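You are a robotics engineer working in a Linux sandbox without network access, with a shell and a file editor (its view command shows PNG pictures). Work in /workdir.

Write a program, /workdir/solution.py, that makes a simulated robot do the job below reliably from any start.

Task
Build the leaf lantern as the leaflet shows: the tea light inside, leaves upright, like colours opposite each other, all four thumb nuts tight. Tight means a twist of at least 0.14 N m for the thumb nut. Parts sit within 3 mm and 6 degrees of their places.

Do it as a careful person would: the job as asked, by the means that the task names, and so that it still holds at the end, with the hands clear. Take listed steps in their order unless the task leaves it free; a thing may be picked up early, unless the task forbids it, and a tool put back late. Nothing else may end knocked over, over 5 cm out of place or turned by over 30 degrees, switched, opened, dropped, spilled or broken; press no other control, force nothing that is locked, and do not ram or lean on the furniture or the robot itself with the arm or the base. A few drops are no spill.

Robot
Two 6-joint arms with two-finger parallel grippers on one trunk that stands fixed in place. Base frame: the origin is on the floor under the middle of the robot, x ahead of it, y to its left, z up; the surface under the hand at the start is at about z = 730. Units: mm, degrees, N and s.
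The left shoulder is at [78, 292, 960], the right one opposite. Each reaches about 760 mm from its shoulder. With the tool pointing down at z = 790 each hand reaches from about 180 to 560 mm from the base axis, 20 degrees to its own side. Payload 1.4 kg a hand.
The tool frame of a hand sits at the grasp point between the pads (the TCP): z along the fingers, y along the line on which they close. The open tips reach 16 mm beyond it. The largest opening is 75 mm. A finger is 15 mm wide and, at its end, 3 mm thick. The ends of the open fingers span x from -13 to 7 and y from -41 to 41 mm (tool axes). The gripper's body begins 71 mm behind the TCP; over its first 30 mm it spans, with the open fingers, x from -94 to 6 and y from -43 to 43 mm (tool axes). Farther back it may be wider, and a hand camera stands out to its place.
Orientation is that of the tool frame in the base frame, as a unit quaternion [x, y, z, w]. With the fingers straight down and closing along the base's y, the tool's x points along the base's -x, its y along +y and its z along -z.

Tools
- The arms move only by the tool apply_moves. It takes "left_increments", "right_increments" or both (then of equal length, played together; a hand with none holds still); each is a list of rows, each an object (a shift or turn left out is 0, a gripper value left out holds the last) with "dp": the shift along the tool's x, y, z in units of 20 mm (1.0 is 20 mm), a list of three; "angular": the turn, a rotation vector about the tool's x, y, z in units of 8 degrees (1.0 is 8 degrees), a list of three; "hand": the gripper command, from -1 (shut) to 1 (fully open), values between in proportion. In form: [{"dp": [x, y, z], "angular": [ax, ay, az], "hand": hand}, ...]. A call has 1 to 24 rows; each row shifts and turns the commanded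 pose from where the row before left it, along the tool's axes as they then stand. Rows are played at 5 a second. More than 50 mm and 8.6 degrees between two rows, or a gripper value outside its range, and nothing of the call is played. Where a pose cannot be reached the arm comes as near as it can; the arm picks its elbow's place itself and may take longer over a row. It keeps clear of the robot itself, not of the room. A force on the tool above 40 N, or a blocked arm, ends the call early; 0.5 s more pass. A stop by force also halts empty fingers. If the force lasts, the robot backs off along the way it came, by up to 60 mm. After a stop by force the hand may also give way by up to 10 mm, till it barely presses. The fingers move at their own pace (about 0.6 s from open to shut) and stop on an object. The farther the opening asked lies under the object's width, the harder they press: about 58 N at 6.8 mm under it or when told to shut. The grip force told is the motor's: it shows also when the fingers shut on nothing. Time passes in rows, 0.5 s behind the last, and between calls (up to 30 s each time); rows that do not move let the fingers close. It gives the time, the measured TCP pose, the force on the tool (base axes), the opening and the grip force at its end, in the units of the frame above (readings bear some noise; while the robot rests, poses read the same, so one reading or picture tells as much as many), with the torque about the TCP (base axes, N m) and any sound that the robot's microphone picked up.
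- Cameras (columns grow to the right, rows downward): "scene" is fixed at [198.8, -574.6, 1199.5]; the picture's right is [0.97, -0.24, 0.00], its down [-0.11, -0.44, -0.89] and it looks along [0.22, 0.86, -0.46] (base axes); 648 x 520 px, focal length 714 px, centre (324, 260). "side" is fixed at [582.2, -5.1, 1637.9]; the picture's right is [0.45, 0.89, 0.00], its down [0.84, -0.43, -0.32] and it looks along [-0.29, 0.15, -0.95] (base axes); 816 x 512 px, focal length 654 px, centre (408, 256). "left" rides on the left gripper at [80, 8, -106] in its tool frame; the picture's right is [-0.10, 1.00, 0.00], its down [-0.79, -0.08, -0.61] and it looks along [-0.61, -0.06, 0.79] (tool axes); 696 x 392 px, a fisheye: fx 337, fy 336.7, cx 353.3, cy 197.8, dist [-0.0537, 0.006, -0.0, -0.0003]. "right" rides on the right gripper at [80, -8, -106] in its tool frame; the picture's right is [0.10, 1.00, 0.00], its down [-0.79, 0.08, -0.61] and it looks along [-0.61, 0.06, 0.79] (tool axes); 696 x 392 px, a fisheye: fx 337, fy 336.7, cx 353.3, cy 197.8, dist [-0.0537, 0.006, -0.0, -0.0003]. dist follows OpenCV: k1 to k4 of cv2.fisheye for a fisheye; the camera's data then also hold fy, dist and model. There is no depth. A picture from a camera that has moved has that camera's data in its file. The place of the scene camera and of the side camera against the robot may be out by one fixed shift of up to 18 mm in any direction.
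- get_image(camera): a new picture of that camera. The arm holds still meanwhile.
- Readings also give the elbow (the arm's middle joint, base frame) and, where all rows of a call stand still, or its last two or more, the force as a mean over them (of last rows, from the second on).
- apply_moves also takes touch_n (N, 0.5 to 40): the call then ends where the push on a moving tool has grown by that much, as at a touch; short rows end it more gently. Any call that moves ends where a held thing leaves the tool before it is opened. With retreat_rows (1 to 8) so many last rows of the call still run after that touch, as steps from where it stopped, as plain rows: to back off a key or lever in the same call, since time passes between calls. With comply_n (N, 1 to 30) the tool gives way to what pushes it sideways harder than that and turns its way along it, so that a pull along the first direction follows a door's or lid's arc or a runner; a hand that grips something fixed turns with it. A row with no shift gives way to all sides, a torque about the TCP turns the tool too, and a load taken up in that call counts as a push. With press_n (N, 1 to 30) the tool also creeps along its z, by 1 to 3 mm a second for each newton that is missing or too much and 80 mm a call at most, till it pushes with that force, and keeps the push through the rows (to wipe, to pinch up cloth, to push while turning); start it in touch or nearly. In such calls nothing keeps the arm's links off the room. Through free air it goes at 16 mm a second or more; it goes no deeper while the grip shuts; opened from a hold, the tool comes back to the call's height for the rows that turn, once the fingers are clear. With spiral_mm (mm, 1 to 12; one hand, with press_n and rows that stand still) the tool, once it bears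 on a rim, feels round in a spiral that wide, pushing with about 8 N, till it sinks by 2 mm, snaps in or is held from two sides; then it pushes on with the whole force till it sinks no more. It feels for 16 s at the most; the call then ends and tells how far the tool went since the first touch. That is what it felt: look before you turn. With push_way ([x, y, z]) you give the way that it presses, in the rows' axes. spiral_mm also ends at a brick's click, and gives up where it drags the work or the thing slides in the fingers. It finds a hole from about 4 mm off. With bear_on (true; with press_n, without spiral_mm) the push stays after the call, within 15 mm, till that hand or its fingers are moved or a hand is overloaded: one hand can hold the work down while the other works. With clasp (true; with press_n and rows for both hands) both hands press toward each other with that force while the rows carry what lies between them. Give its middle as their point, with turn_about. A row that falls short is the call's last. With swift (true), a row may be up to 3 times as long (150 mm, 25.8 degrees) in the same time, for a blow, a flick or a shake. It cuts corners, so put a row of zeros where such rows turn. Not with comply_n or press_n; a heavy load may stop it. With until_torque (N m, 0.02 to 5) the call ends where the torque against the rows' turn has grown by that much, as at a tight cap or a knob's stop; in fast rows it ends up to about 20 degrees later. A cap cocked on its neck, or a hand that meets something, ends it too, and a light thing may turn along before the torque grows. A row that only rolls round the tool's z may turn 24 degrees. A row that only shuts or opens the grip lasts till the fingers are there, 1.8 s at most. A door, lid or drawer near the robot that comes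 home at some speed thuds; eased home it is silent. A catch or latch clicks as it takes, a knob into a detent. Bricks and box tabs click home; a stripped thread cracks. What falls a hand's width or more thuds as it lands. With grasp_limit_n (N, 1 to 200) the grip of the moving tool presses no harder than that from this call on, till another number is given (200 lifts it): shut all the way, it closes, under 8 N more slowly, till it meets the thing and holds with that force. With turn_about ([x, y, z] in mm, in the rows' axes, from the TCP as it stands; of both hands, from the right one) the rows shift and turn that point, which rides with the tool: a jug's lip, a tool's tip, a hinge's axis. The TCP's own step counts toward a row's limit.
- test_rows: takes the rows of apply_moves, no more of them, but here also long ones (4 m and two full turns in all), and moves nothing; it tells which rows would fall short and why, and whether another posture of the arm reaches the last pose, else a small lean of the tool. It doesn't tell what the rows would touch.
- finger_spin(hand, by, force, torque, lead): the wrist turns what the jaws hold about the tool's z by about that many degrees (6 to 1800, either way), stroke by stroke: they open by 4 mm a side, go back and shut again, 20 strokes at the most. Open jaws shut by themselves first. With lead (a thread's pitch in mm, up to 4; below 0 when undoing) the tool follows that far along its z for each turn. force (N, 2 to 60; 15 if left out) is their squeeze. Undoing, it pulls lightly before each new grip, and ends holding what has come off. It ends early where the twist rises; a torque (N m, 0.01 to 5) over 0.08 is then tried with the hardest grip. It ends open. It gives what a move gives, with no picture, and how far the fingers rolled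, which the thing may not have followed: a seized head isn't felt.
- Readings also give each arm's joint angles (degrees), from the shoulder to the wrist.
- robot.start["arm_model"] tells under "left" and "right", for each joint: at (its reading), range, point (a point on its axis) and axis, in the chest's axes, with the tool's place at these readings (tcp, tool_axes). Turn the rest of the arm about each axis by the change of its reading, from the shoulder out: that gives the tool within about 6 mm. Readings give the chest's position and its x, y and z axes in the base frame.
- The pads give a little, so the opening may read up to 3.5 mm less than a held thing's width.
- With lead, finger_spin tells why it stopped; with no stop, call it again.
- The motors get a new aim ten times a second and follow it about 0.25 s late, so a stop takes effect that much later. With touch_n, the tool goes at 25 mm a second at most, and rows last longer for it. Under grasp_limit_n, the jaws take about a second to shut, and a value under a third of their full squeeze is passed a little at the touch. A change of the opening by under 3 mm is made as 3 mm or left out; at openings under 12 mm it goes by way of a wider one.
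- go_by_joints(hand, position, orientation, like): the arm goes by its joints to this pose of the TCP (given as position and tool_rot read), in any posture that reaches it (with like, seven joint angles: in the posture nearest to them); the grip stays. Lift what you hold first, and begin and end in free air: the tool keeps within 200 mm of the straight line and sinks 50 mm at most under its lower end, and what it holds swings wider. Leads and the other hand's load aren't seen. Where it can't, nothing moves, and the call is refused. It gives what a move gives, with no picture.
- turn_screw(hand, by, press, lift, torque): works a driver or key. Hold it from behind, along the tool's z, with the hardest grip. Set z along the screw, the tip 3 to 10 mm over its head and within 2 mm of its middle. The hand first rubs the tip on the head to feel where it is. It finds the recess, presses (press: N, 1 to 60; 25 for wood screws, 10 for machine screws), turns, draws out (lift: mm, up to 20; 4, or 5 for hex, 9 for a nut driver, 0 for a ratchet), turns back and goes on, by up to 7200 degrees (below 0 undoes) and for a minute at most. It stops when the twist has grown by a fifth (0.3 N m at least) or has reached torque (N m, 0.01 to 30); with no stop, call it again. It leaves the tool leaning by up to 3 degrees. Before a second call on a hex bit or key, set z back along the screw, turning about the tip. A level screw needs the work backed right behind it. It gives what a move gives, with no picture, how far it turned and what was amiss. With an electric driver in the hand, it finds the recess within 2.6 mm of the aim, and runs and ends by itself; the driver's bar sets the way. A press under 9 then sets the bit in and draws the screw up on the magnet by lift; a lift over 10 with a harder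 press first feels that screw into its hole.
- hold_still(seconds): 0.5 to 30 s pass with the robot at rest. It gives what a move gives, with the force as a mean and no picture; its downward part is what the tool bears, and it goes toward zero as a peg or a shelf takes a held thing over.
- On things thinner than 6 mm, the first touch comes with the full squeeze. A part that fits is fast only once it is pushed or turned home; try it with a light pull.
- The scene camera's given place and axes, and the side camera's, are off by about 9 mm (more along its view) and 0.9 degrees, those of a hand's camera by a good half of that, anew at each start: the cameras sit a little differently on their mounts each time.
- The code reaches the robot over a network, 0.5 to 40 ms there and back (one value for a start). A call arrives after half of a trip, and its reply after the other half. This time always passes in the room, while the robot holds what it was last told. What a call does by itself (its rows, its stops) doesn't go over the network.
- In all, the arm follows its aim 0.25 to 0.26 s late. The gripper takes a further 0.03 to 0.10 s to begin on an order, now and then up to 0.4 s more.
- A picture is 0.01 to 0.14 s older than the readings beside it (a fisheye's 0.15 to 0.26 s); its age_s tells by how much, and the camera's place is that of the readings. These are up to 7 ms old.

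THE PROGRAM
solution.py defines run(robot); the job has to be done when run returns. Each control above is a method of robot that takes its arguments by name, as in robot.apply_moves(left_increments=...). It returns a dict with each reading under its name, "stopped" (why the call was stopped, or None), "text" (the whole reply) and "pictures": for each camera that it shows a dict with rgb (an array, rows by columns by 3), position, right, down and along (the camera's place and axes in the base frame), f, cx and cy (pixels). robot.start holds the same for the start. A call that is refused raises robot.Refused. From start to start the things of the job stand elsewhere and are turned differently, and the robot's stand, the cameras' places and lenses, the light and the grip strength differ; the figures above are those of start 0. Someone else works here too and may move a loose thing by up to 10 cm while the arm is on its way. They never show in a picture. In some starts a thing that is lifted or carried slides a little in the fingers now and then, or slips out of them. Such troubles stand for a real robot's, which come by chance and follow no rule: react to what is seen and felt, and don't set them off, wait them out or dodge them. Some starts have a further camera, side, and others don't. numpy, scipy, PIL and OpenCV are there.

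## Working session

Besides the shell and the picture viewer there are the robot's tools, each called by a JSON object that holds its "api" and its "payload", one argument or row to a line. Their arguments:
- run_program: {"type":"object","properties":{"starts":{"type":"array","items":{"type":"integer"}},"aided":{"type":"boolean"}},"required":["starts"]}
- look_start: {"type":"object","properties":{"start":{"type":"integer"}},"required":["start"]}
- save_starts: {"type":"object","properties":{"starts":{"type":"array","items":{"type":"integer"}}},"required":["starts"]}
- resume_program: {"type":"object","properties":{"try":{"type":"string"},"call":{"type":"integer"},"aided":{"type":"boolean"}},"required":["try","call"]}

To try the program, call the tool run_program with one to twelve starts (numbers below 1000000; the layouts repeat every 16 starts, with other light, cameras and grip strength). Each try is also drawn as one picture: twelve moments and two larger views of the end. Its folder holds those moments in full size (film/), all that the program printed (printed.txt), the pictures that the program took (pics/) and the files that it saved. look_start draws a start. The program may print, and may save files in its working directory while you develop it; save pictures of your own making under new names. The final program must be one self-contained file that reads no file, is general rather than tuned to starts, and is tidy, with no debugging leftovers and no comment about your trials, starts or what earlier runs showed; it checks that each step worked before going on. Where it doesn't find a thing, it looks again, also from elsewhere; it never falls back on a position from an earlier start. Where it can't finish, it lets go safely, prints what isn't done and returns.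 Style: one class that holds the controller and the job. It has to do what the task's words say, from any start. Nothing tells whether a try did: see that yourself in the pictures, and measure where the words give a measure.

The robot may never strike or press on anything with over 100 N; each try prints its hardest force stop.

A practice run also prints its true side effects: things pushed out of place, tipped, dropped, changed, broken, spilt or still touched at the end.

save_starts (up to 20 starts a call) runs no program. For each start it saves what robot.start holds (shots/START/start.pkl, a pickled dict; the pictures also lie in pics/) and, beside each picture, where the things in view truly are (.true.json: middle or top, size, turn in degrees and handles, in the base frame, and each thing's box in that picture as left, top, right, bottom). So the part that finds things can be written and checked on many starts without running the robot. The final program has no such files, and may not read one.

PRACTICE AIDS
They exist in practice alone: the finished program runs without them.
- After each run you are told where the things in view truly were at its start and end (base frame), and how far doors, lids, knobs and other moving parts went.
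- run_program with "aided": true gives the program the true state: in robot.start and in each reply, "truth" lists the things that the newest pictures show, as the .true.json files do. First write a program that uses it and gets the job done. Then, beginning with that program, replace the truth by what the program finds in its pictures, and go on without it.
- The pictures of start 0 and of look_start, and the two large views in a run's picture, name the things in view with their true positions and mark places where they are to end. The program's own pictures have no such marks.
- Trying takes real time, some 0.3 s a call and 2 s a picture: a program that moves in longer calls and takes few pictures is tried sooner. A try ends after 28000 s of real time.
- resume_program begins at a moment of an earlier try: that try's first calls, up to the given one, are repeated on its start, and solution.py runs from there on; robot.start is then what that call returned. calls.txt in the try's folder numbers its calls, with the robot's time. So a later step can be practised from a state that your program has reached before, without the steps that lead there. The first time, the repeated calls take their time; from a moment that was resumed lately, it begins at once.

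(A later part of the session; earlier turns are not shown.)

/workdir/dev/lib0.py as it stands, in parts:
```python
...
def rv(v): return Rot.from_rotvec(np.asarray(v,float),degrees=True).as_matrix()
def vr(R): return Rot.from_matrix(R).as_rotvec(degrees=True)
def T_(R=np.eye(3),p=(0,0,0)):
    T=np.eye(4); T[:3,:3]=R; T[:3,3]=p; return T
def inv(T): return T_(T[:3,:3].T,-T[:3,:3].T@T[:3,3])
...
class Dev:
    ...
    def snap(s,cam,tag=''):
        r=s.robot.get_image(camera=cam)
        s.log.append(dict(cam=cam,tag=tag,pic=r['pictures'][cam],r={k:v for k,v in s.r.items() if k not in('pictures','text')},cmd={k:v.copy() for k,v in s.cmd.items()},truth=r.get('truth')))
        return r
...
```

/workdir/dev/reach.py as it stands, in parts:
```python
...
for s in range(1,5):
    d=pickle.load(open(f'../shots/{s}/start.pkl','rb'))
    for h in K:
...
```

View /workdir/v/a.png

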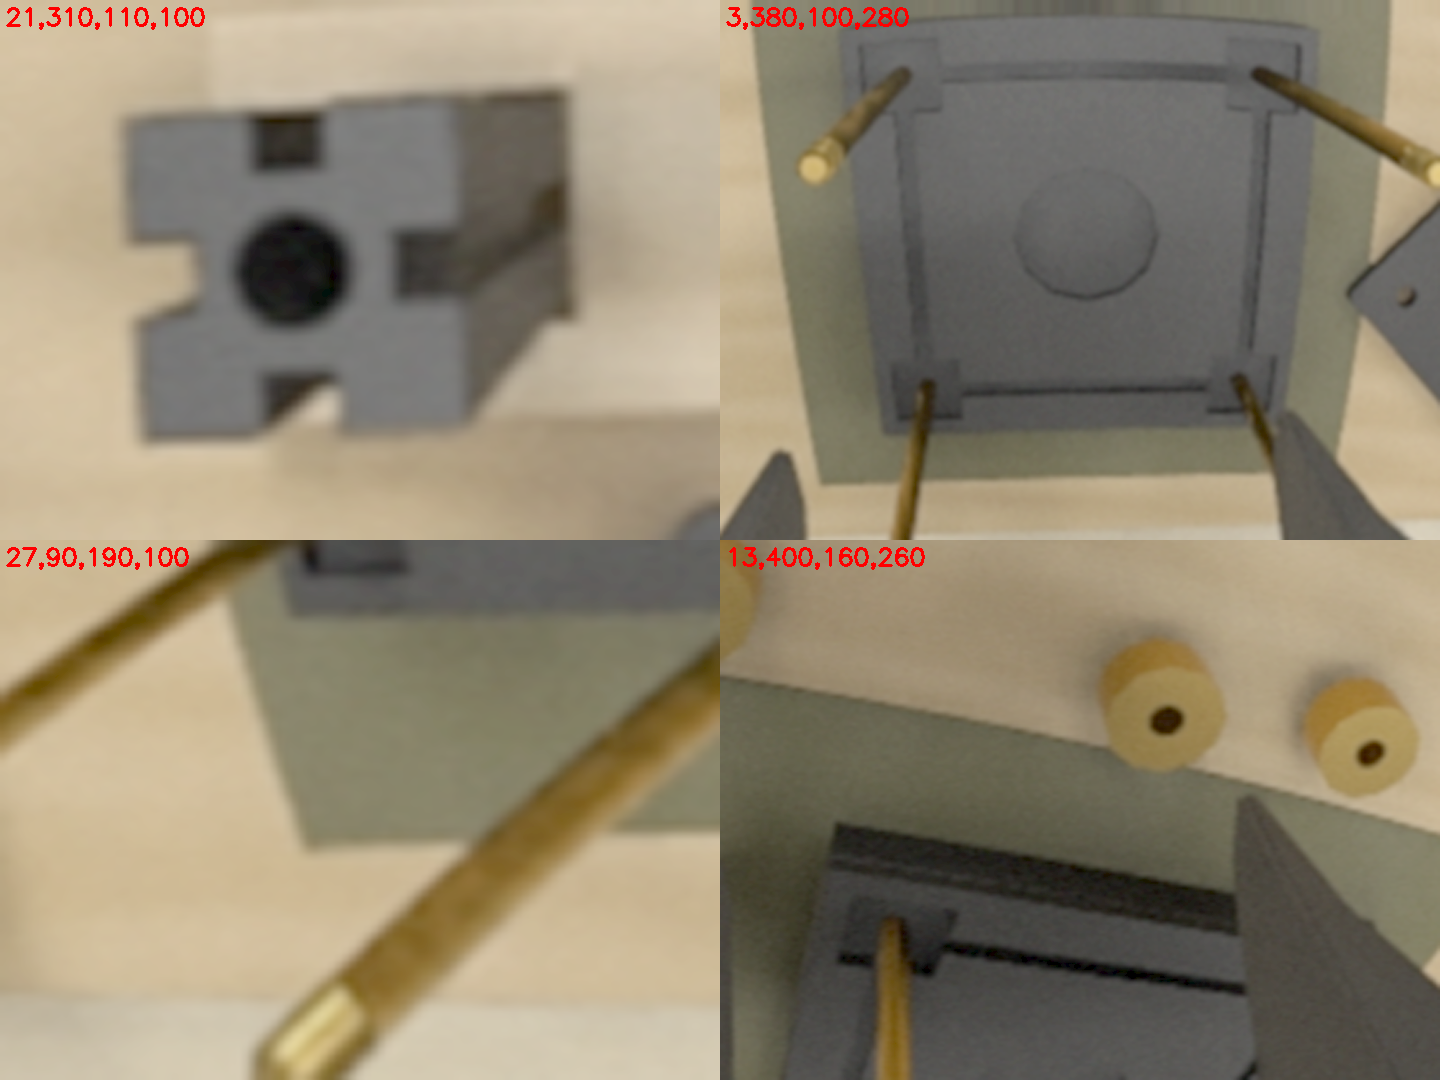

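View /workdir/v/b.png

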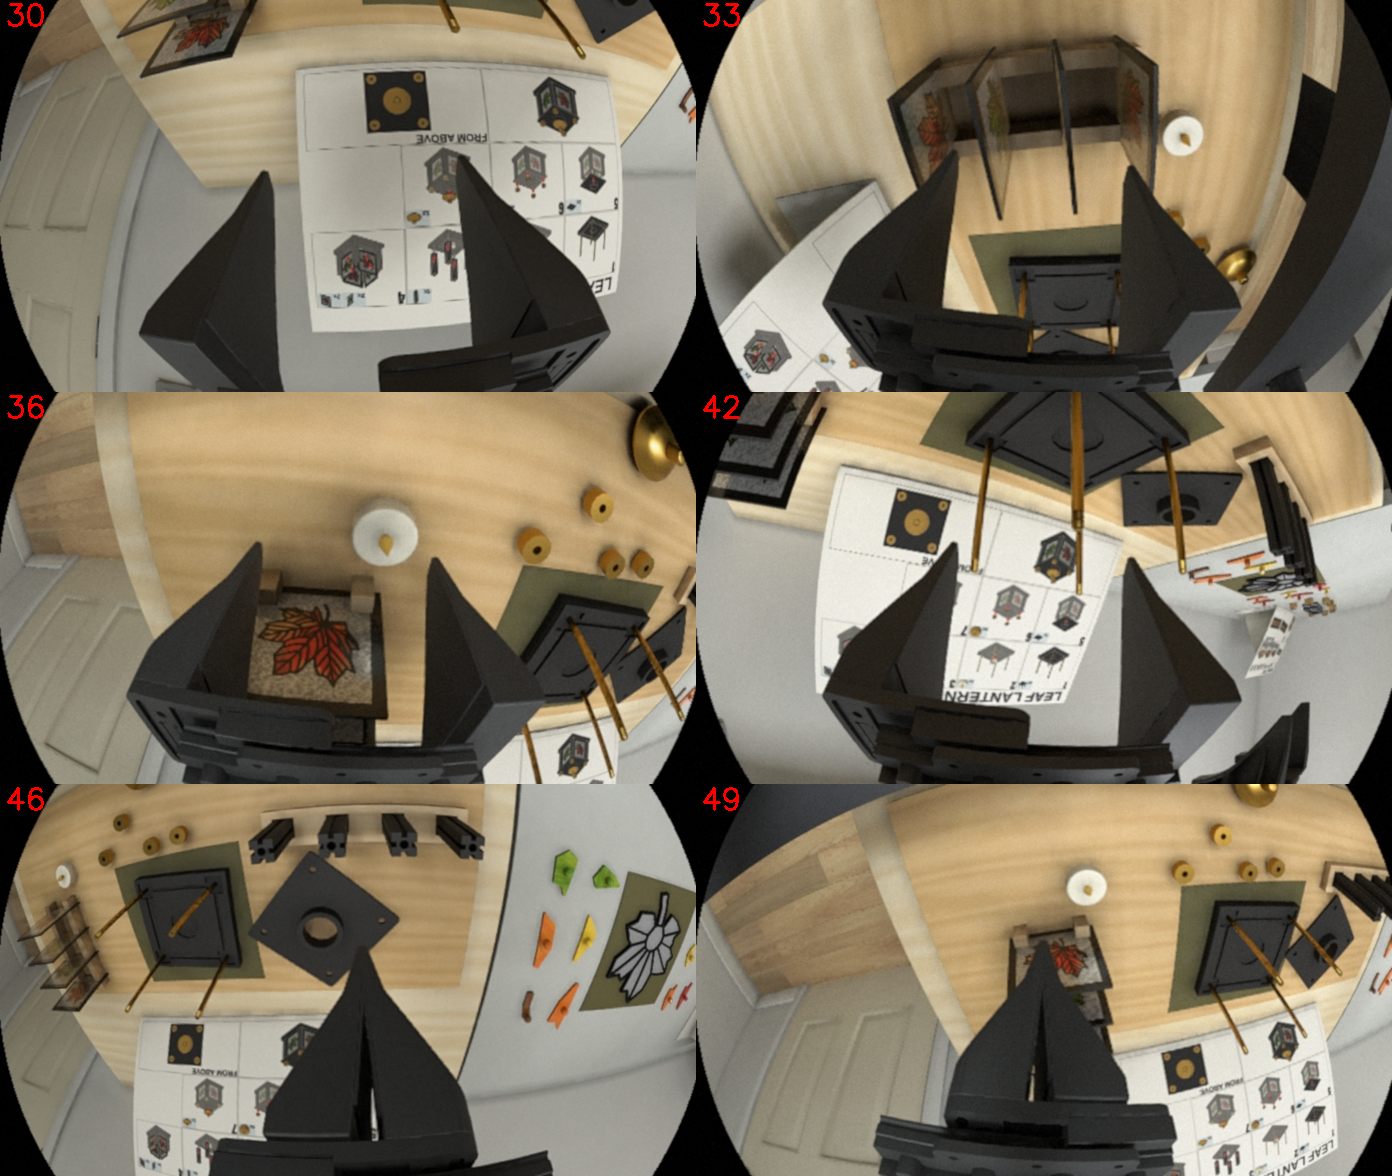

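```bash
cd /workdir/dev; cat > vis0.py <<'EOF'
from lib0 import *
from scipy.ndimage import map_coordinates
def campose(p):
    R=np.array([p['right'],p['down'],p['along']]).T
    return T_(Rot.from_matrix(R).as_matrix(),p['position'])
def proj(p,X):
    if p.get('model')=='fisheye':
        r=np.hypot(X[...,0],X[...,1])+1e-9; t=np.arctan2(r,X[...,2]); t2=t*t; k=p['dist']
        s=t*(1+t2*(k[0]+t2*(k[1]+t2*(k[2]+t2*k[3]))))/r
        return np.stack([p['f']*s*X[...,0]+p['cx'],p['fy']*s*X[...,1]+p['cy']],-1)
    return np.stack([p['f']*X[...,0]/X[...,2]+p['cx'],p['f']*X[...,1]/X[...,2]+p['cy']],-1)
def rays(p,uv):
    uv=np.asarray(uv,float)
    x=(uv[...,0]-p['cx'])/p['f']; y=(uv[...,1]-p['cy'])/p.get('fy',p['f'])
    if p.get('model')=='fisheye':
        d=np.hypot(x,y)+1e-12; t=d.copy(); k=p['dist']
        for _ in range(8):
            t2=t*t; t=d/(1+t2*(k[0]+t2*(k[1]+t2*(k[2]+t2*k[3]))))
        return np.stack([np.sin(t)*x/d,np.sin(t)*y/d,np.cos(t)],-1)
    v=np.stack([x,y,np.ones_like(x)],-1); return v/np.linalg.norm(v,axis=-1,keepdims=True)
def app(T,X): return np.asarray(X,float)@T[:3,:3].T+T[:3,3]
def onplane(p,C,uv,z):
    d=rays(p,uv)@C[:3,:3].T
    return C[:3,3]+d*((z-C[2,3])/d[...,2])[...,None]
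def ortho(p,C,z,x0,x1,y0,y1,s=3):
    xs=np.arange(x1,x0,-1/s); ys=np.arange(y1,y0,-1/s)
    X=np.stack([xs[:,None]+0*ys,ys+0*xs[:,None],np.full((len(xs),len(ys)),z)],-1)
    uv=proj(p,app(inv(C),X)).astype(np.float32)
    return cv2.remap(p['rgb'],uv[...,0],uv[...,1],cv2.INTER_CUBIC)[:,:,::-1].copy()
EOF
cat > t1.py <<'EOF'
from vis0 import *
L=pickle.load(open('../runs/003_start0/log.pkl','rb'))['log']
for i,uv,z in [(0,[[279,21],[477,22],[298,187]],739.5),(0,[[308,49],[450,51],[317,173]],751)]:
    p=L[i]['pic']; print(np.round(onplane(p,campose(p),uv,z),1))
for s in (2,7,15):
    d=pickle.load(open(f'../shots/{s}/start.pkl','rb')); p=d['pictures']['side']
    bx,by={2:(450,-28),7:(350,122),15:(500,-28)}[s]
    im=ortho(p,campose(p),739,bx-200,bx+200,by-380,by+380,2)
    for y in range(-350,351,50): cv2.line(im,((380-y)*2,0),((380-y)*2,10),(0,0,255)); cv2.putText(im,str(y),((380-y)*2-10,22),0,.4,(0,0,255))
    for x in range(-150,151,50): cv2.line(im,(0,(200-x)*2),(10,(200-x)*2),(0,0,255)); cv2.putText(im,str(x),(12,(200-x)*2+4),0,.4,(0,0,255))
    cv2.rectangle(im,(40,50),(1480,750),(255,0,0))
    cv2.imwrite(f'../v/o{s}.png',im)
EOF
python3 t1.py
```

```text
[[300.8  33.6 739.5]
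 [313.9 227.5 739.5]
 [498.8  19.5 739.5]]
[[332.4  59.6 751. ]
 [343.5 195.2 751. ]
 [473.8  48.1 751. ]]
```

View /workdir/v/o2.png

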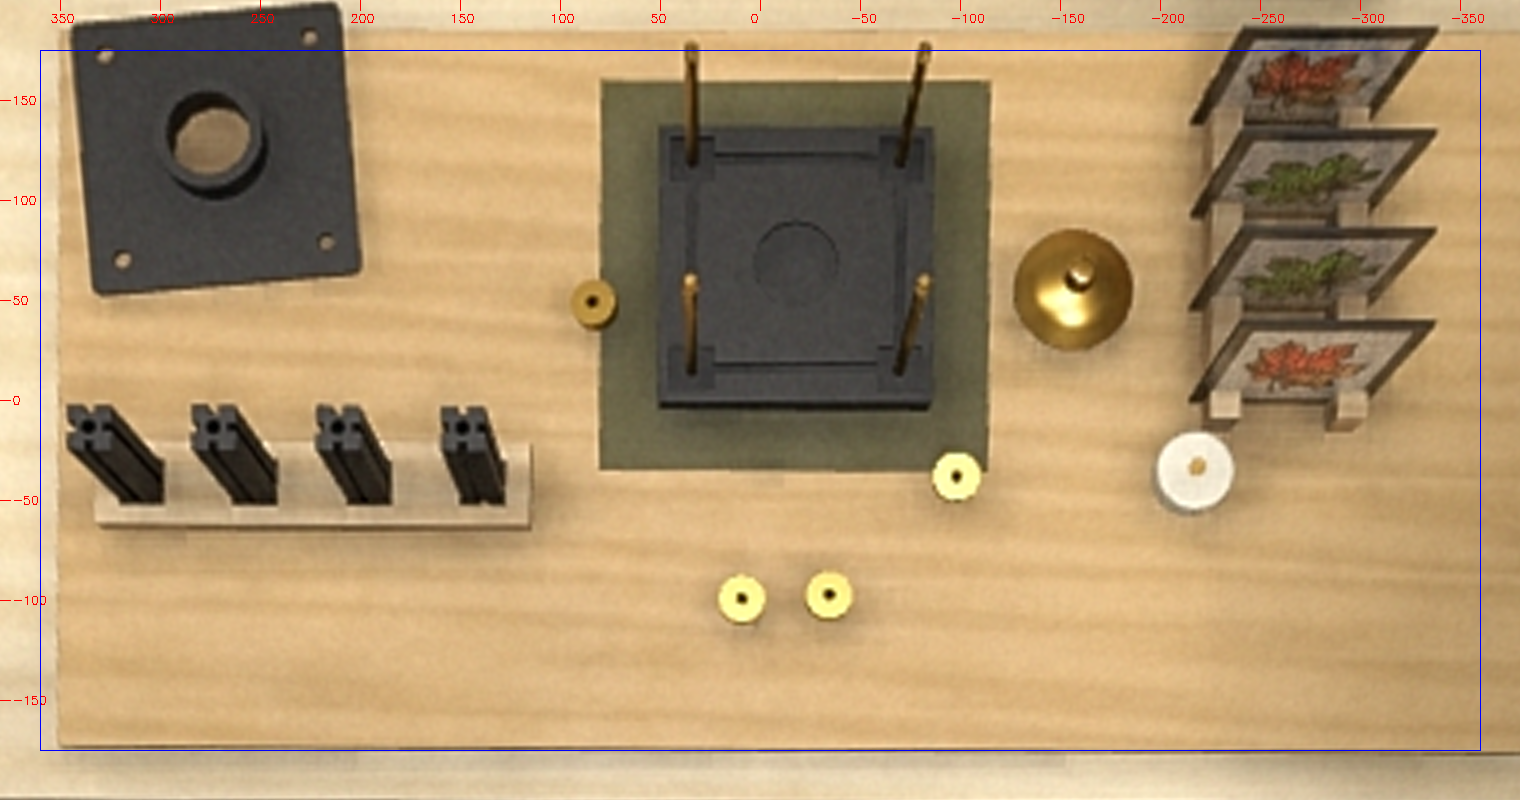

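```bash
cd /workdir/dev; cat > edge0.py <<'EOF'
from vis0 import *
UP=np.array([0,0,1.])
def seg(a,b,step=4,trim=1.5):
    a=np.array(a,float);b=np.array(b,float);l=np.linalg.norm(b-a);t=(b-a)/l
    return a,b,t,l
def measure(img,uv,n,rng,gam=1.0):
    """strongest colour edges along normals; returns offset, strength"""
    s=np.arange(-rng-1,rng+1.01,.5); t=np.stack([-n[:,1],n[:,0]],1)
    P=0
    for k in(-1,0,1):
        q=(uv[:,None]+s[None,:,None]*n[:,None]+k*t[:,None]).astype(np.float32)
        P=P+cv2.remap(img,q[...,0],q[...,1],cv2.INTER_CUBIC)/3
    g=np.linalg.norm(P[:,3:]-P[:,:-3],axis=2)/1.5; ss=(s[3:]+s[:-3])/2
    pk=(g[:,1:-1]>=g[:,:-2])&(g[:,1:-1]>g[:,2:])
    sc=np.where(pk,g[:,1:-1]*np.exp(-.5*(ss[1:-1]/rng)**2),0)
    j=sc.argmax(1)+1; i=np.arange(len(j))
    a,b,c=g[i,j-1],g[i,j],g[i,j+1]
    return ss[j]+.25*(a-c)/np.minimum(a-2*b+c,-1e-6),np.where(sc.max(1)>0,b,0)
def hit_box(o,X,lo,hi,eps=.3):
    d=X-o; d=np.where(np.abs(d)<1e-9,1e-9,d)
    t0=(np.array(lo)+eps-o)/d;t1=(np.array(hi)-eps-o)/d
    a=np.minimum(t0,t1).max(1);b=np.maximum(t0,t1).min(1)
    return (a<b)&(a<1)&(b>0)
def expT(x): return T_(cv2.Rodrigues(np.radians(np.array(x[3:],float)))[0],x[:3])
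EOF
cat > ba1.py <<'EOF'
from edge0 import *
import sys
D=pickle.load(open('../runs/003_start0/log.pkl','rb')); L=D['log']
org=np.array([405,112,0.])
masks={}
for h in('left','right'):
    st=np.array([l['pic']['rgb'].max(2) for l in L if l['cam']==h and l['tag']!='fingers'])
    m=(np.percentile(st,90,axis=0)<85).astype(np.uint8); masks[h]=cv2.dilate(m,np.ones((9,9)))
G=dict(mat=96,matz=740,base=66,top=752,p=52,r=2.5,tip=868,px=-105,py=160,pw=10,ptop=839,f=1,k1=0,cx=0,cy=0,bx=-55,by=10,bl=175,bw=360)
def model(g,eye):
    P=[];Tn=[];K=[]
    def line(a,b,n,k):
        a=np.array(a,float);b=np.array(b,float);s=np.linspace(.06,.94,n)[:,None]
        P.append(a+s*(b-a));Tn.append(np.tile((b-a)/np.linalg.norm(b-a),(n,1)));K.extend([k]*n)
    def sq(cx,cy,hx,hy,z,n,k):
        c=[(cx-hx,cy-hy,z),(cx+hx,cy-hy,z),(cx+hx,cy+hy,z),(cx-hx,cy+hy,z)]
        for i in range(4): line(c[i],c[(i+1)%4],n,k)
    sq(0,0,g['mat'],g['mat'],g['matz'],30,'mat')
    sq(0,0,g['base'],g['base'],g['top'],25,'top')
    sq(0,0,g['base'],g['base'],g['matz'],25,'foot')
    sq(g['bx'],g['by'],g['bl'],g['bw'],739,40,'board')
    for sx in(-1,1):
        for sy in(-1,1):
            c=np.array([sx*g['p'],sy*g['p'],0]); d=c-eye; d[2]=0; d/=np.linalg.norm(d); w=np.cross(d,UP)
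            for s in(-1,1): line(c+s*w*g['r']+UP*755,c+s*w*g['r']+UP*858,20,'rod')
            line(c+d*(g['r']-.7)+UP*g['tip']-w*.8,c+d*(g['r']-.7)+UP*g['tip']+w*.8,3,'tip')
    for k in range(4):
        cx,cy,w=g['px'],g['py']+55*k,g['pw']
        for sx in(-1,1):
            for sy in(-1,1):
                line((cx+sx*w,cy+sy*w,755),(cx+sx*w,cy+sy*w,835),12,'post')
                line((cx+sx*w,cy+sy*w,g['ptop']),(cx+sx*3,cy+sy*w,g['ptop']),2,'ptop')
                line((cx+sx*w,cy+sy*w,g['ptop']),(cx+sx*w,cy+sy*3,g['ptop']),2,'ptop')
    return np.vstack(P),np.vstack(Tn),np.array(K)
def cam(p,g):
    q=dict(p); q['f']*=g['f'];q['fy']*=g['f'];q['dist']=p['dist']+[g['k1'],0,0,0];q['cx']+=g['cx'];q['cy']+=g['cy'];return q
def visible(g,eye,P):
    v=~hit_box(eye,P,(-g['base'],-g['base'],730),(g['base'],g['base'],g['top']))
    for k in range(4):
        cx,cy=g['px'],g['py']+55*k
        v&=~hit_box(eye,P,(cx-10,cy-10,730),(cx+10,cy+10,839))
    v&=~hit_box(eye,P,(-70,-270,730),(80,-180,837))
    return v
def obs(l,C,g,rng,kinds=None):
    p=cam(l['pic'],g); P,Tn,K=model(g,C[:3,3]); Ci=inv(C)
    uv=proj(p,app(Ci,P)); t=proj(p,app(Ci,P+.5*Tn))-uv; tl=np.linalg.norm(t,axis=1); t/=tl[:,None]; n=np.stack([t[:,1],-t[:,0]],1)
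    ok=visible(g,C[:3,3],P)&(uv[:,0]>5)&(uv[:,0]<690)&(uv[:,1]>5)&(uv[:,1]<386)&(app(Ci,P)[:,2]>20)&(np.hypot(uv[:,0]-353,uv[:,1]-198)<335)
    ui=np.clip(uv.round().astype(int),0,[695,391]); ok&=masks[l['cam']][ui[:,1],ui[:,0]]==0
    if kinds: ok&=np.isin(K,kinds)
    idx=np.nonzero(ok)[0]
    if len(idx)<5: return idx,None,None,None,None
    o,s=measure(l['img'],uv[idx],n[idx],rng)
    k=s>(3 if rng<4 else 6)
    return idx[k],(uv[idx]+o[:,None]*n[idx])[k],n[idx][k],s[k],K[idx][k]
def res(l,C,g,ob):
    P,_,_=model(g,C[:3,3]); return ((proj(cam(l['pic'],g),app(inv(C),P[ob[0]]))-ob[1])*ob[2]).sum(1)
def track(l,C,g,sched):
    for rng,kinds in sched:
        ob=obs(l,C,g,rng,kinds)
        if len(ob[0])<20: return C,None
        C0=C
        for it in range(4):
            r=res(l,C,g,ob); J=np.stack([(res(l,C@expT(e*.01),g,ob)-r)/.01 for e in np.eye(6)],1)
            w=1/(1+(r/max(.4,rng/4))**2)
            C=C@expT(-np.linalg.solve(J.T@(J*w[:,None])+np.diag([.1]*3+[1]*3)*rng,J.T@(w*r)))
    return C,ob
if __name__=='__main__':
  V=[]
  for i,l in enumerate(L):
    if l['cam'] not in masks or l['tag']=='fingers': continue
    l['img']=l['pic']['rgb'].astype(np.float32); l['i']=i
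    C=campose(l['pic']); C[:3,3]-=org; l['C0']=C
    C,ob=track(l,C,G,[(25,['mat']),(16,['mat']),(12,['mat','top']),(8,None),(5,None),(3,None),(3,None)])
    if ob is None: continue
    l['C']=C; r=res(l,C,G,ob); e=inv(l['C0'])@C
    print(i,l['cam'],len(r),np.median(np.abs(r)).round(2),e[:3,3].round(1),vr(e[:3,:3]).round(1))
    V.append(l)
  pickle.dump(V,open('ba1.pkl','wb'))
EOF
python3 ba1.py; cat > show1.py <<'EOF'
from ba1 import *
V={l['i']:l for l in pickle.load(open('ba1.pkl','rb'))}
ims=[]
for i in sys.argv[1:]:
    l=V[int(i)]; g=l.get('g',G); im=cv2.resize(l['pic']['rgb'][:,:,::-1],None,fx=2,fy=2,interpolation=cv2.INTER_CUBIC)
    P,_,K=model(g,l['C'][:3,3]); uv=proj(cam(l['pic'],g),app(inv(l['C']),P))
    for u in uv[visible(g,l['C'][:3,3],P)]: cv2.circle(im,tuple(((u*2+.5)*16).astype(int)),12,(0,0,255),-1,cv2.LINE_AA,4)
    ims.append(im)
cv2.imwrite('../v/a.png',np.vstack(ims))
EOF
python3 show1.py 0 22
```

```text
0 left 562 0.88 [-6.8  0.2 10.4] [ 0.4  0.2 -3.3]
1 left 335 0.97 [-5.5 -3.8  8.1] [-0.2 -0.9 -2.6]
2 left 221 0.81 [-3.2 -3.4  6.8] [-0.3 -1.1 -3.1]
3 left 345 0.9 [-16.6  -3.9   9.8] [-0.3  1.6 -2.5]
4 left 328 0.75 [-11.4   3.   15. ] [ 0.3  1.4 -3. ]
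5 left 293 0.66 [-13.1   3.6  16.1] [ 0.4  2.1 -2.7]
6 left 341 0.83 [-4.5  1.2 15.3] [-0.1  1.3 -2.7]
7 left 609 1.05 [-17.9 -12.3   6.9] [-1.1  1.9 -2.1]
8 left 501 0.93 [-9.6 -0.1 13. ] [ 0.5 -0.1 -3.4]
9 left 459 0.8 [-10.2  -2.9   6.1] [ 0.1  0.5 -2.8]
10 left 564 0.78 [-13.9  -0.9   8.1] [ 0.4  1.5 -2.8]
11 left 537 0.9 [-16.3   2.9   7.2] [ 1.3  1.4 -2.2]
12 left 574 0.61 [-20.   -4.   10.8] [ 0.   2.6 -2.2]
13 left 381 0.76 [-21.3  -7.   15.4] [-0.7  2.7 -2.6]
14 left 348 0.7 [-20.9  -7.4  16.2] [-0.7  2.7 -2.7]
15 left 217 0.99 [-8.1  8.4  0.5] [ 1.9 -0.2 -3.4]
16 left 295 0.62 [-7.2 -3.2 20.2] [-0.4  1.2 -2.1]
17 left 238 0.96 [-1.7  4.5  3.1] [ 1.3 -0.8 -1.6]
18 left 461 0.84 [-6.4 -3.1 10.8] [-0.1 -0.5 -2.9]
19 left 496 0.79 [-16.8   4.1   5.5] [ 0.6  2.  -2.9]
20 left 452 0.79 [-16.9   4.5   6. ] [ 0.8  1.9 -2.9]
21 left 439 0.77 [-12.5   3.2   8.3] [ 0.1  1.4 -3.2]
22 left 487 1.1 [-18.2   8.3   8.3] [ 1.4  2.  -2.9]
23 left 395 0.73 [-3.8 -1.2  9.7] [-0.1  0.2 -3. ]
24 left 363 0.92 [-4.3 -1.1  9.7] [-0.3  0.2 -2.8]
25 left 462 0.78 [-20.5   3.4   3.6] [ 0.4  2.4 -3.1]
26 left 317 0.73 [-19.2   4.4  11.5] [ 0.7  1.9 -3. ]
27 left 272 0.74 [-19.9   7.5   9.3] [ 1.5  2.5 -3.2]
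28 left 296 0.7 [-24.3  13.8   9.6] [ 2.3  2.9 -2.8]
31 right 464 0.88 [-2.1 11.9 -9.5] [ 1.2 -2.6  0.9]
32 right 427 0.85 [-5.7 12.2 -3.1] [ 1.6 -1.7  0.9]
33 right 187 0.5 [-5.  -1.3 10. ] [ 1.  -0.6  1.9]
34 right 487 0.68 [  4.   -3.6 -10.2] [ 0.5 -2.   0.7]
35 right 382 0.9 [ 2.6 -5.1 -0.1] [-0.4 -2.8  2.5]
36 right 345 0.87 [ 1.3 -0.4 -7.7] [-0.3 -3.7  1.6]
37 right 435 1.06 [ 0.   5.  -7.2] [ 0.4 -3.   1.1]
38 right 517 0.96 [-7.9  9.9 -2.1] [ 0.9 -1.3  1. ]
39 right 326 0.67 [-8.5  3.8 -1.9] [ 0.5 -1.1  0.7]
40 right 596 0.98 [-10.1   8.1  -9.2] [ 2.7 -0.2  0.6]
41 right 369 0.98 [ 2.6 18.3  0. ] [ 5.  -0.6  0.7]
42 right 522 0.77 [-7.8 -3.8 -8.1] [ 0.4 -1.3  0.2]
43 right 584 0.62 [-5.2  5.3 -7.7] [ 1.6 -1.3  0.7]
```

View /workdir/v/a.png

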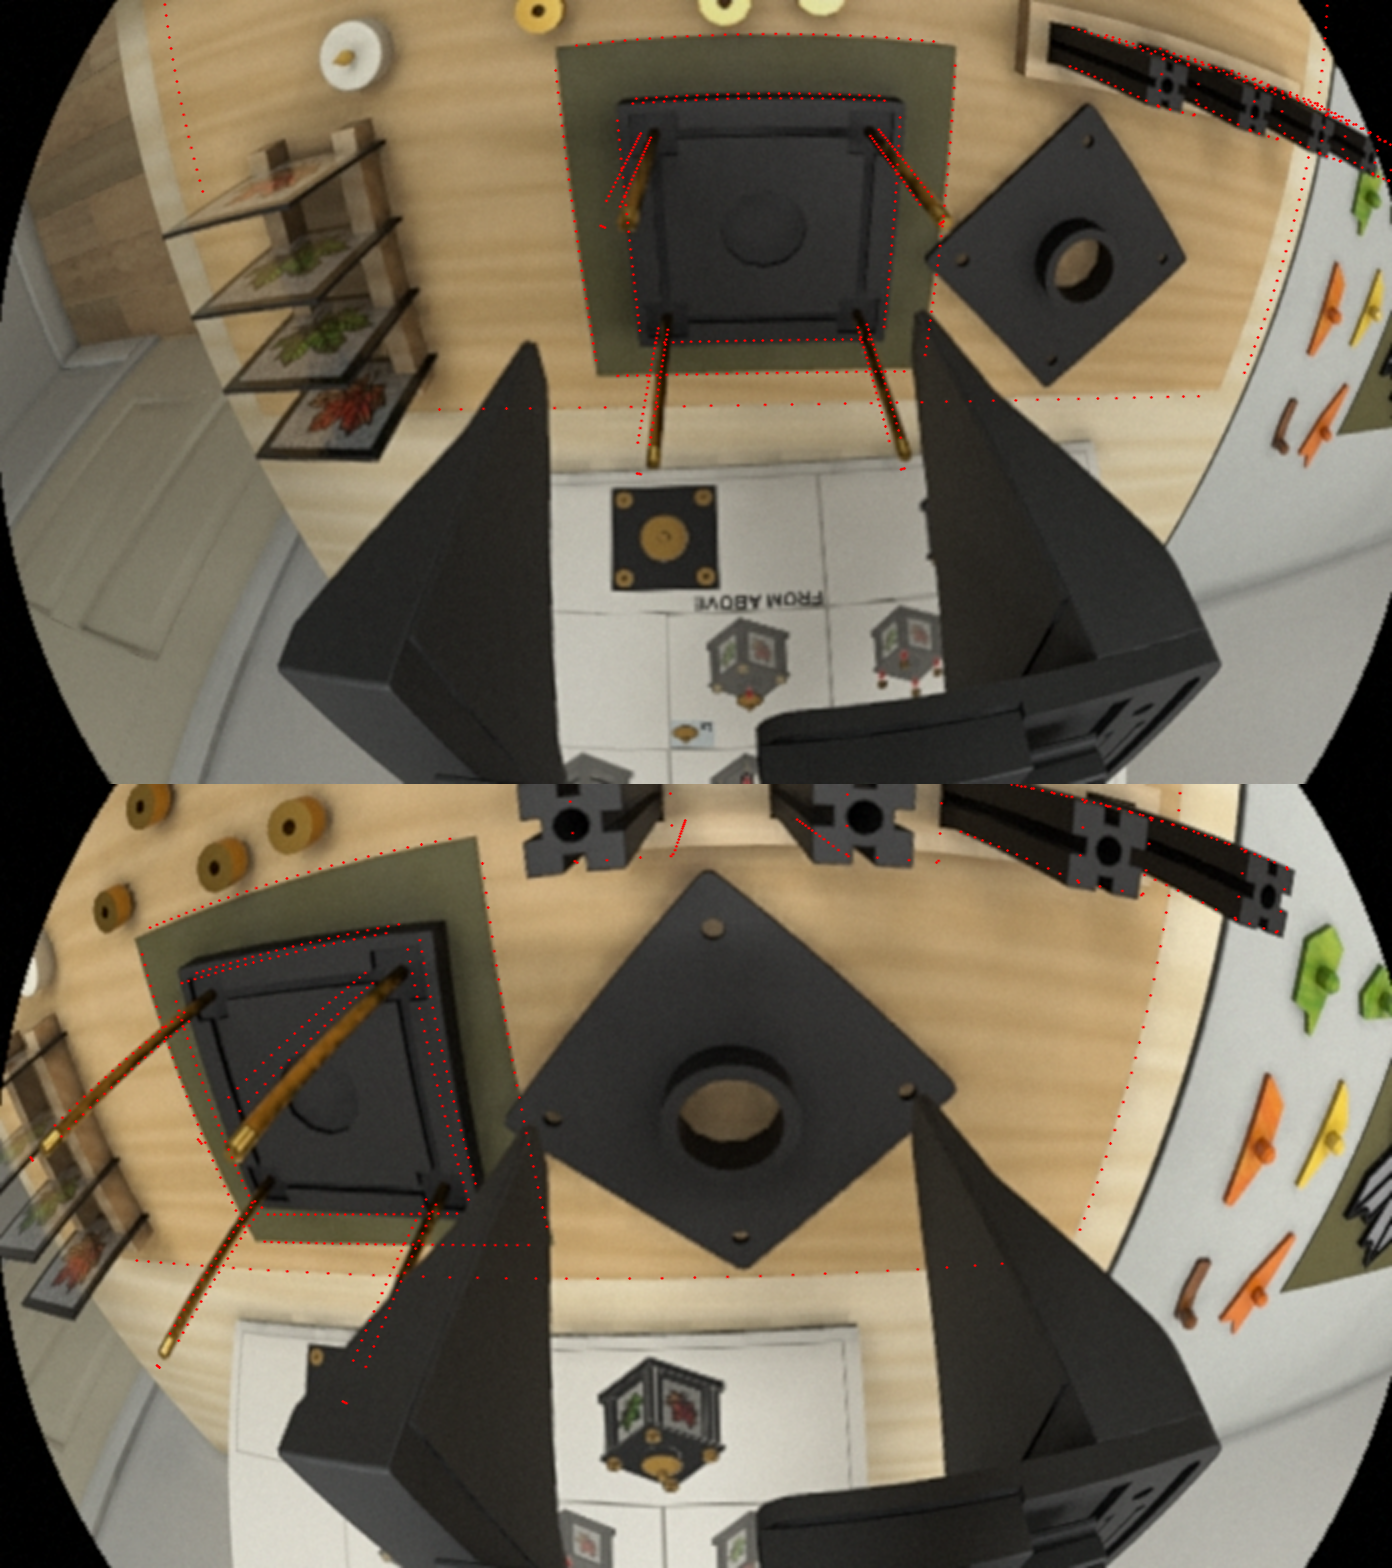

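```bash
cd /workdir/dev; cat > ba0.py <<'EOF'
from edge0 import *
from scipy.optimize import least_squares
L=pickle.load(open('../runs/003_start0/log.pkl','rb'))['log']
o0={('m',-1,-1):(556,46),('m',-1,1):(956,46),('m',1,-1):(597,375),('b',-1,-1):(615,103),('b',-1,1):(901,102),('b',1,-1):(637,343),('b',1,1):(886,340),
('f',-1,-1):(654,130),('f',-1,1):(870,129),('f',1,-1):(667,315),('f',1,1):(856,312),('t',-1,-1):(629,220),('t',-1,1):(945,219),('t',1,-1):(653,462),('t',1,1):(904,452),('p',0,0):(1168,82),('p',1,0):(1257,109),('p',2,0):(1322,132),('B',0,0):(1220,390)}
o1={('m',-1,-1):(136,938),('m',-1,1):(476,838),('m',1,-1):(256,1243),('b',-1,-1):(180,972),('b',-1,1):(431,933),('b',1,1):(465,1212),('b',1,-1):(243,1207),
('f',-1,-1):(208,999),('f',-1,1):(401,971),('f',1,-1):(266,1184),('f',1,1):(438,1190),('t',-1,-1):(47,1144),('t',-1,1):(237,1147),('t',1,-1):(165,1350),('p',0,0):(571,823),('p',1,0):(862,816),('p',2,0):(1108,849),('p',3,0):(1274,894),('B',0,0):(1080,1268)}
o1={k:(v[0],v[1]-784) for k,v in o1.items()}
def f(x):
    cx,cy,m,b,top,p,foot,tip=x[:8]; r=[]
    for j,(i,o) in enumerate(((0,o0),(22,o1))):
        C=campose(L[i]['pic'])@expT(x[8+6*j:14+6*j])
        for (k,a,c),uv in o.items():
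            X={'m':(cx+a*m,cy+c*m,740),'b':(cx+a*b,cy+c*b,top),'f':(cx+a*p,cy+c*p,foot),'t':(cx+a*p,cy+c*p,tip),'p':(300,272+55*a,839),'B':(525,482,739)}[k]
            r.extend(proj(L[i]['pic'],app(inv(C),X))-(np.array(uv)-.5)/2)
    return np.array(r)
s=least_squares(f,[405,112,96,66,752,52,749,868]+[0]*12,loss='soft_l1'); print(s.x.round(1)); print(s.fun.round(1))
EOF
python3 ba0.py
```

```text
[ 4.081e+02  1.212e+02  9.500e+01  6.640e+01  7.471e+02  5.090e+01
  7.459e+02  8.591e+02 -1.090e+01 -9.000e-01  1.540e+01  3.000e-01
  2.300e+00 -2.600e+00 -6.800e+00  1.300e+00  1.340e+01  5.000e-01
  1.200e+00 -4.000e+00]
[ -0.6   1.4   0.5   0.9  -0.1   2.    1.3  -0.3   0.8  -0.6   1.4  -0.3
  -2.4  -1.7  -0.3   0.4  -0.5   0.1  -0.2   0.4   0.   -0.2  -0.7  -0.3
  -0.5  -0.9   0.   -0.4   0.6   0.3   1.    0.2  -0.1   0.   -0.    0.9
  -0.2  -0.7   1.6  -2.3   1.2   0.8  -0.9  -2.5  -1.2   4.7 -10.2  -2.
   6.5   0.1  10.2   0.9  -0.    3.1  -8.4   0.2   4.    0.2   1.   -3.2
   0.2   3.9 -12.3  -3.8   1.3   0.5  -0.4  -3.    0.4  -1.6   0.2   0.8
  -2.4   2.8  -8.3   0.7]
```

```bash
cd /workdir/dev; cat >> ba0.py <<'EOF'
np.set_printoptions(suppress=True,linewidth=200)
def f(x):
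    cx,cy,m,b,top,p,foot,tip=x[:8]; r=[]
    mx,my,m2,yaw,ff,k1,dx,dy=x[20:]
    for j,(i,o) in enumerate(((0,o0),(22,o1))):
        C=campose(L[i]['pic'])@expT(x[8+6*j:14+6*j]); pic=dict(L[i]['pic']); pic['f']*=1+ff/100; pic['fy']*=1+ff/100; pic['dist']=pic['dist']+[k1/100,0,0,0]; pic['cx']+=dx; pic['cy']+=dy
        for (k,a,c),uv in o.items():
            X={'m':(cx+mx+a*m,cy+my+c*(m+m2),740),'b':(cx+a*b,cy+c*b,top),'f':(cx+a*p,cy+c*p,foot),'t':(cx+a*p,cy+c*p,tip),'p':(300,272+55*a,839),'B':(525,482,739)}[k]
            if k in 'bft': X=rv([0,0,yaw])@(np.array(X)-[cx,cy,0])+[cx,cy,0]
            r.extend(proj(pic,app(inv(C),X))-(np.array(uv)-.5)/2)
    return np.r_[r,x[24:]*.3]
s=least_squares(f,[405,112,96,66,752,52,749,868]+[0]*20,loss='soft_l1'); print(s.x.round(1)); print(s.fun.round(1))
EOF
python3 ba0.py | tail -4
```

```text
[406.5 125.1  91.6  65.2 742.6  50.6 741.8 853.2  -9.4  -6.    6.1   0.4   2.4  -1.7  -7.7   1.5   6.5   0.9   0.9  -3.2  -2.3   1.2  -0.   -1.9   5.5  -1.9  -0.9   0.2]
[-0.1  2.7 -0.6 -0.3  1.3  2.4  2.3 -1.5  1.2  0.7 -0.7 -1.2 -3.9 -1.2 -0.4 -1.   0.5  0.5 -2.5  0.2 -0.7  0.7  2.3 -0.4  0.3  1.3 -0.8 -0.7 -0.2  1.2 -0.4  0.5 -0.2 -0.7  0.7 -0.6  4.7 -0.8 -0.1
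 -1.6  0.5  0.1 -3.8 -0.8 -0.5  2.1 -5.1 -1.1  6.5  1.   7.1  0.3 -0.2  0.6 -4.  -0.2  1.2  0.2  1.8 -1.8  2.7  0.8 -1.3 -5.3  0.2  0.3 -0.2  0.1  0.5 -0.1  0.5 -0.1 -1.3  0.2 -0.9  2.1  1.6 -0.6
 -0.3  0.1]
```

```bash
cd /workdir/dev; cat >> ba0.py <<'EOF'
s=least_squares(lambda x:f(np.r_[x,np.zeros(8)]),[405,112,96,66,752,52,749,868]+[0]*12,loss='cauchy'); print(s.x.round(1))
for k,r in zip(list(o0)+list(o1),s.fun.reshape(-1,2)): print(k,r.round(1))
print({k:v for k,v in L[22]['pic'].items() if k!='rgb'})
EOF
python3 ba0.py | tail -42
```

```text
 -1.6  0.5  0.1 -3.8 -0.8 -0.5  2.1 -5.1 -1.1  6.5  1.   7.1  0.3 -0.2  0.6 -4.  -0.2  1.2  0.2  1.8 -1.8  2.7  0.8 -1.3 -5.3  0.2  0.3 -0.2  0.1  0.5 -0.1  0.5 -0.1 -1.3  0.2 -0.9  2.1  1.6 -0.6
 -0.3  0.1]
[407.3 119.2  94.9  65.7 750.8  50.4 748.9 862.6 -12.7   1.1  14.5   0.4   2.3  -2.7  -5.5   0.2  12.2   0.1   0.6  -4.1]
('m', -1, -1) [-0.1  0.4]
('m', -1, 1) [-0.1  0.2]
('m', 1, -1) [-0.2  0.8]
('b', -1, -1) [ 1.9 -0. ]
('b', -1, 1) [ 0.6 -0.1]
('b', 1, -1) [ 1.6 -0.3]
('b', 1, 1) [-2.6 -1.5]
('f', -1, -1) [0.1 0.3]
('f', -1, 1) [-0.6  0.2]
('f', 1, -1) [-0.1  0.1]
('f', 1, 1) [-0.1 -0.4]
('t', -1, -1) [-0.5 -0.3]
('t', -1, 1) [-0.3 -0.6]
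('t', 1, -1) [-0.  -0.2]
('t', 1, 1) [0.6 0.8]
('p', 0, 0) [1.6 0.1]
('p', 1, 0) [0. 0.]
('p', 2, 0) [-0.2  0.8]
('B', 0, 0) [ 0.1 -0.7]
('m', -1, -1) [ 3.1 -2.9]
('m', -1, 1) [0.3 0.2]
('m', 1, -1) [ 0.6 -4.8]
('b', -1, -1) [-1.5  6. ]
('b', -1, 1) [-13.3  -0.3]
('b', 1, 1) [4.7 0. ]
('b', 1, -1) [10.2  0.4]
('f', -1, -1) [-0.2  3.8]
('f', -1, 1) [-10.4   1.1]
('f', 1, -1) [ 4.1 -0.4]
('f', 1, 1) [-0.3 -3.6]
('t', -1, -1) [-0.3  6. ]
('t', -1, 1) [-16.1  -0.4]
('t', 1, -1) [0.8 0.5]
('p', 0, 0) [-0.3 -1.3]
('p', 1, 0) [-0.1 -0.4]
('p', 2, 0) [0.3 1.6]
('p', 3, 0) [-1.4  3.5]
('B', 0, 0) [-6.7  0.1]
{'position': array([279.5, 308.5, 977.3]), 'right': array([0.0911, 0.9959, 0.0042]), 'down': array([ 0.7846, -0.0744,  0.6157]), 'along': array([ 0.6134, -0.0529, -0.788 ]), 'f': 337.0, 'cx': 353.3, 'cy': 197.8, 'fy': 336.7, 'dist': array([-0.0537,  0.006 , -0.    , -0.0003]), 'model': 'fisheye', 'age_s': 0.235}
```

```bash
cd /workdir/dev; python3 -c "
import pickle,cv2,numpy as np
D=pickle.load(open('../runs/003_start0/log.pkl','rb'))
a=D['start']['pictures']['side']['rgb'][200:420,320:560,::-1]; b=D['log'][-1]['pic']['rgb'][200:420,320:560,::-1]
cv2.imwrite('../v/a.png',cv2.resize(np.hstack([a,b]),None,fx=3,fy=3,interpolation=cv2.INTER_CUBIC))"
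```

```text
(no output)
```

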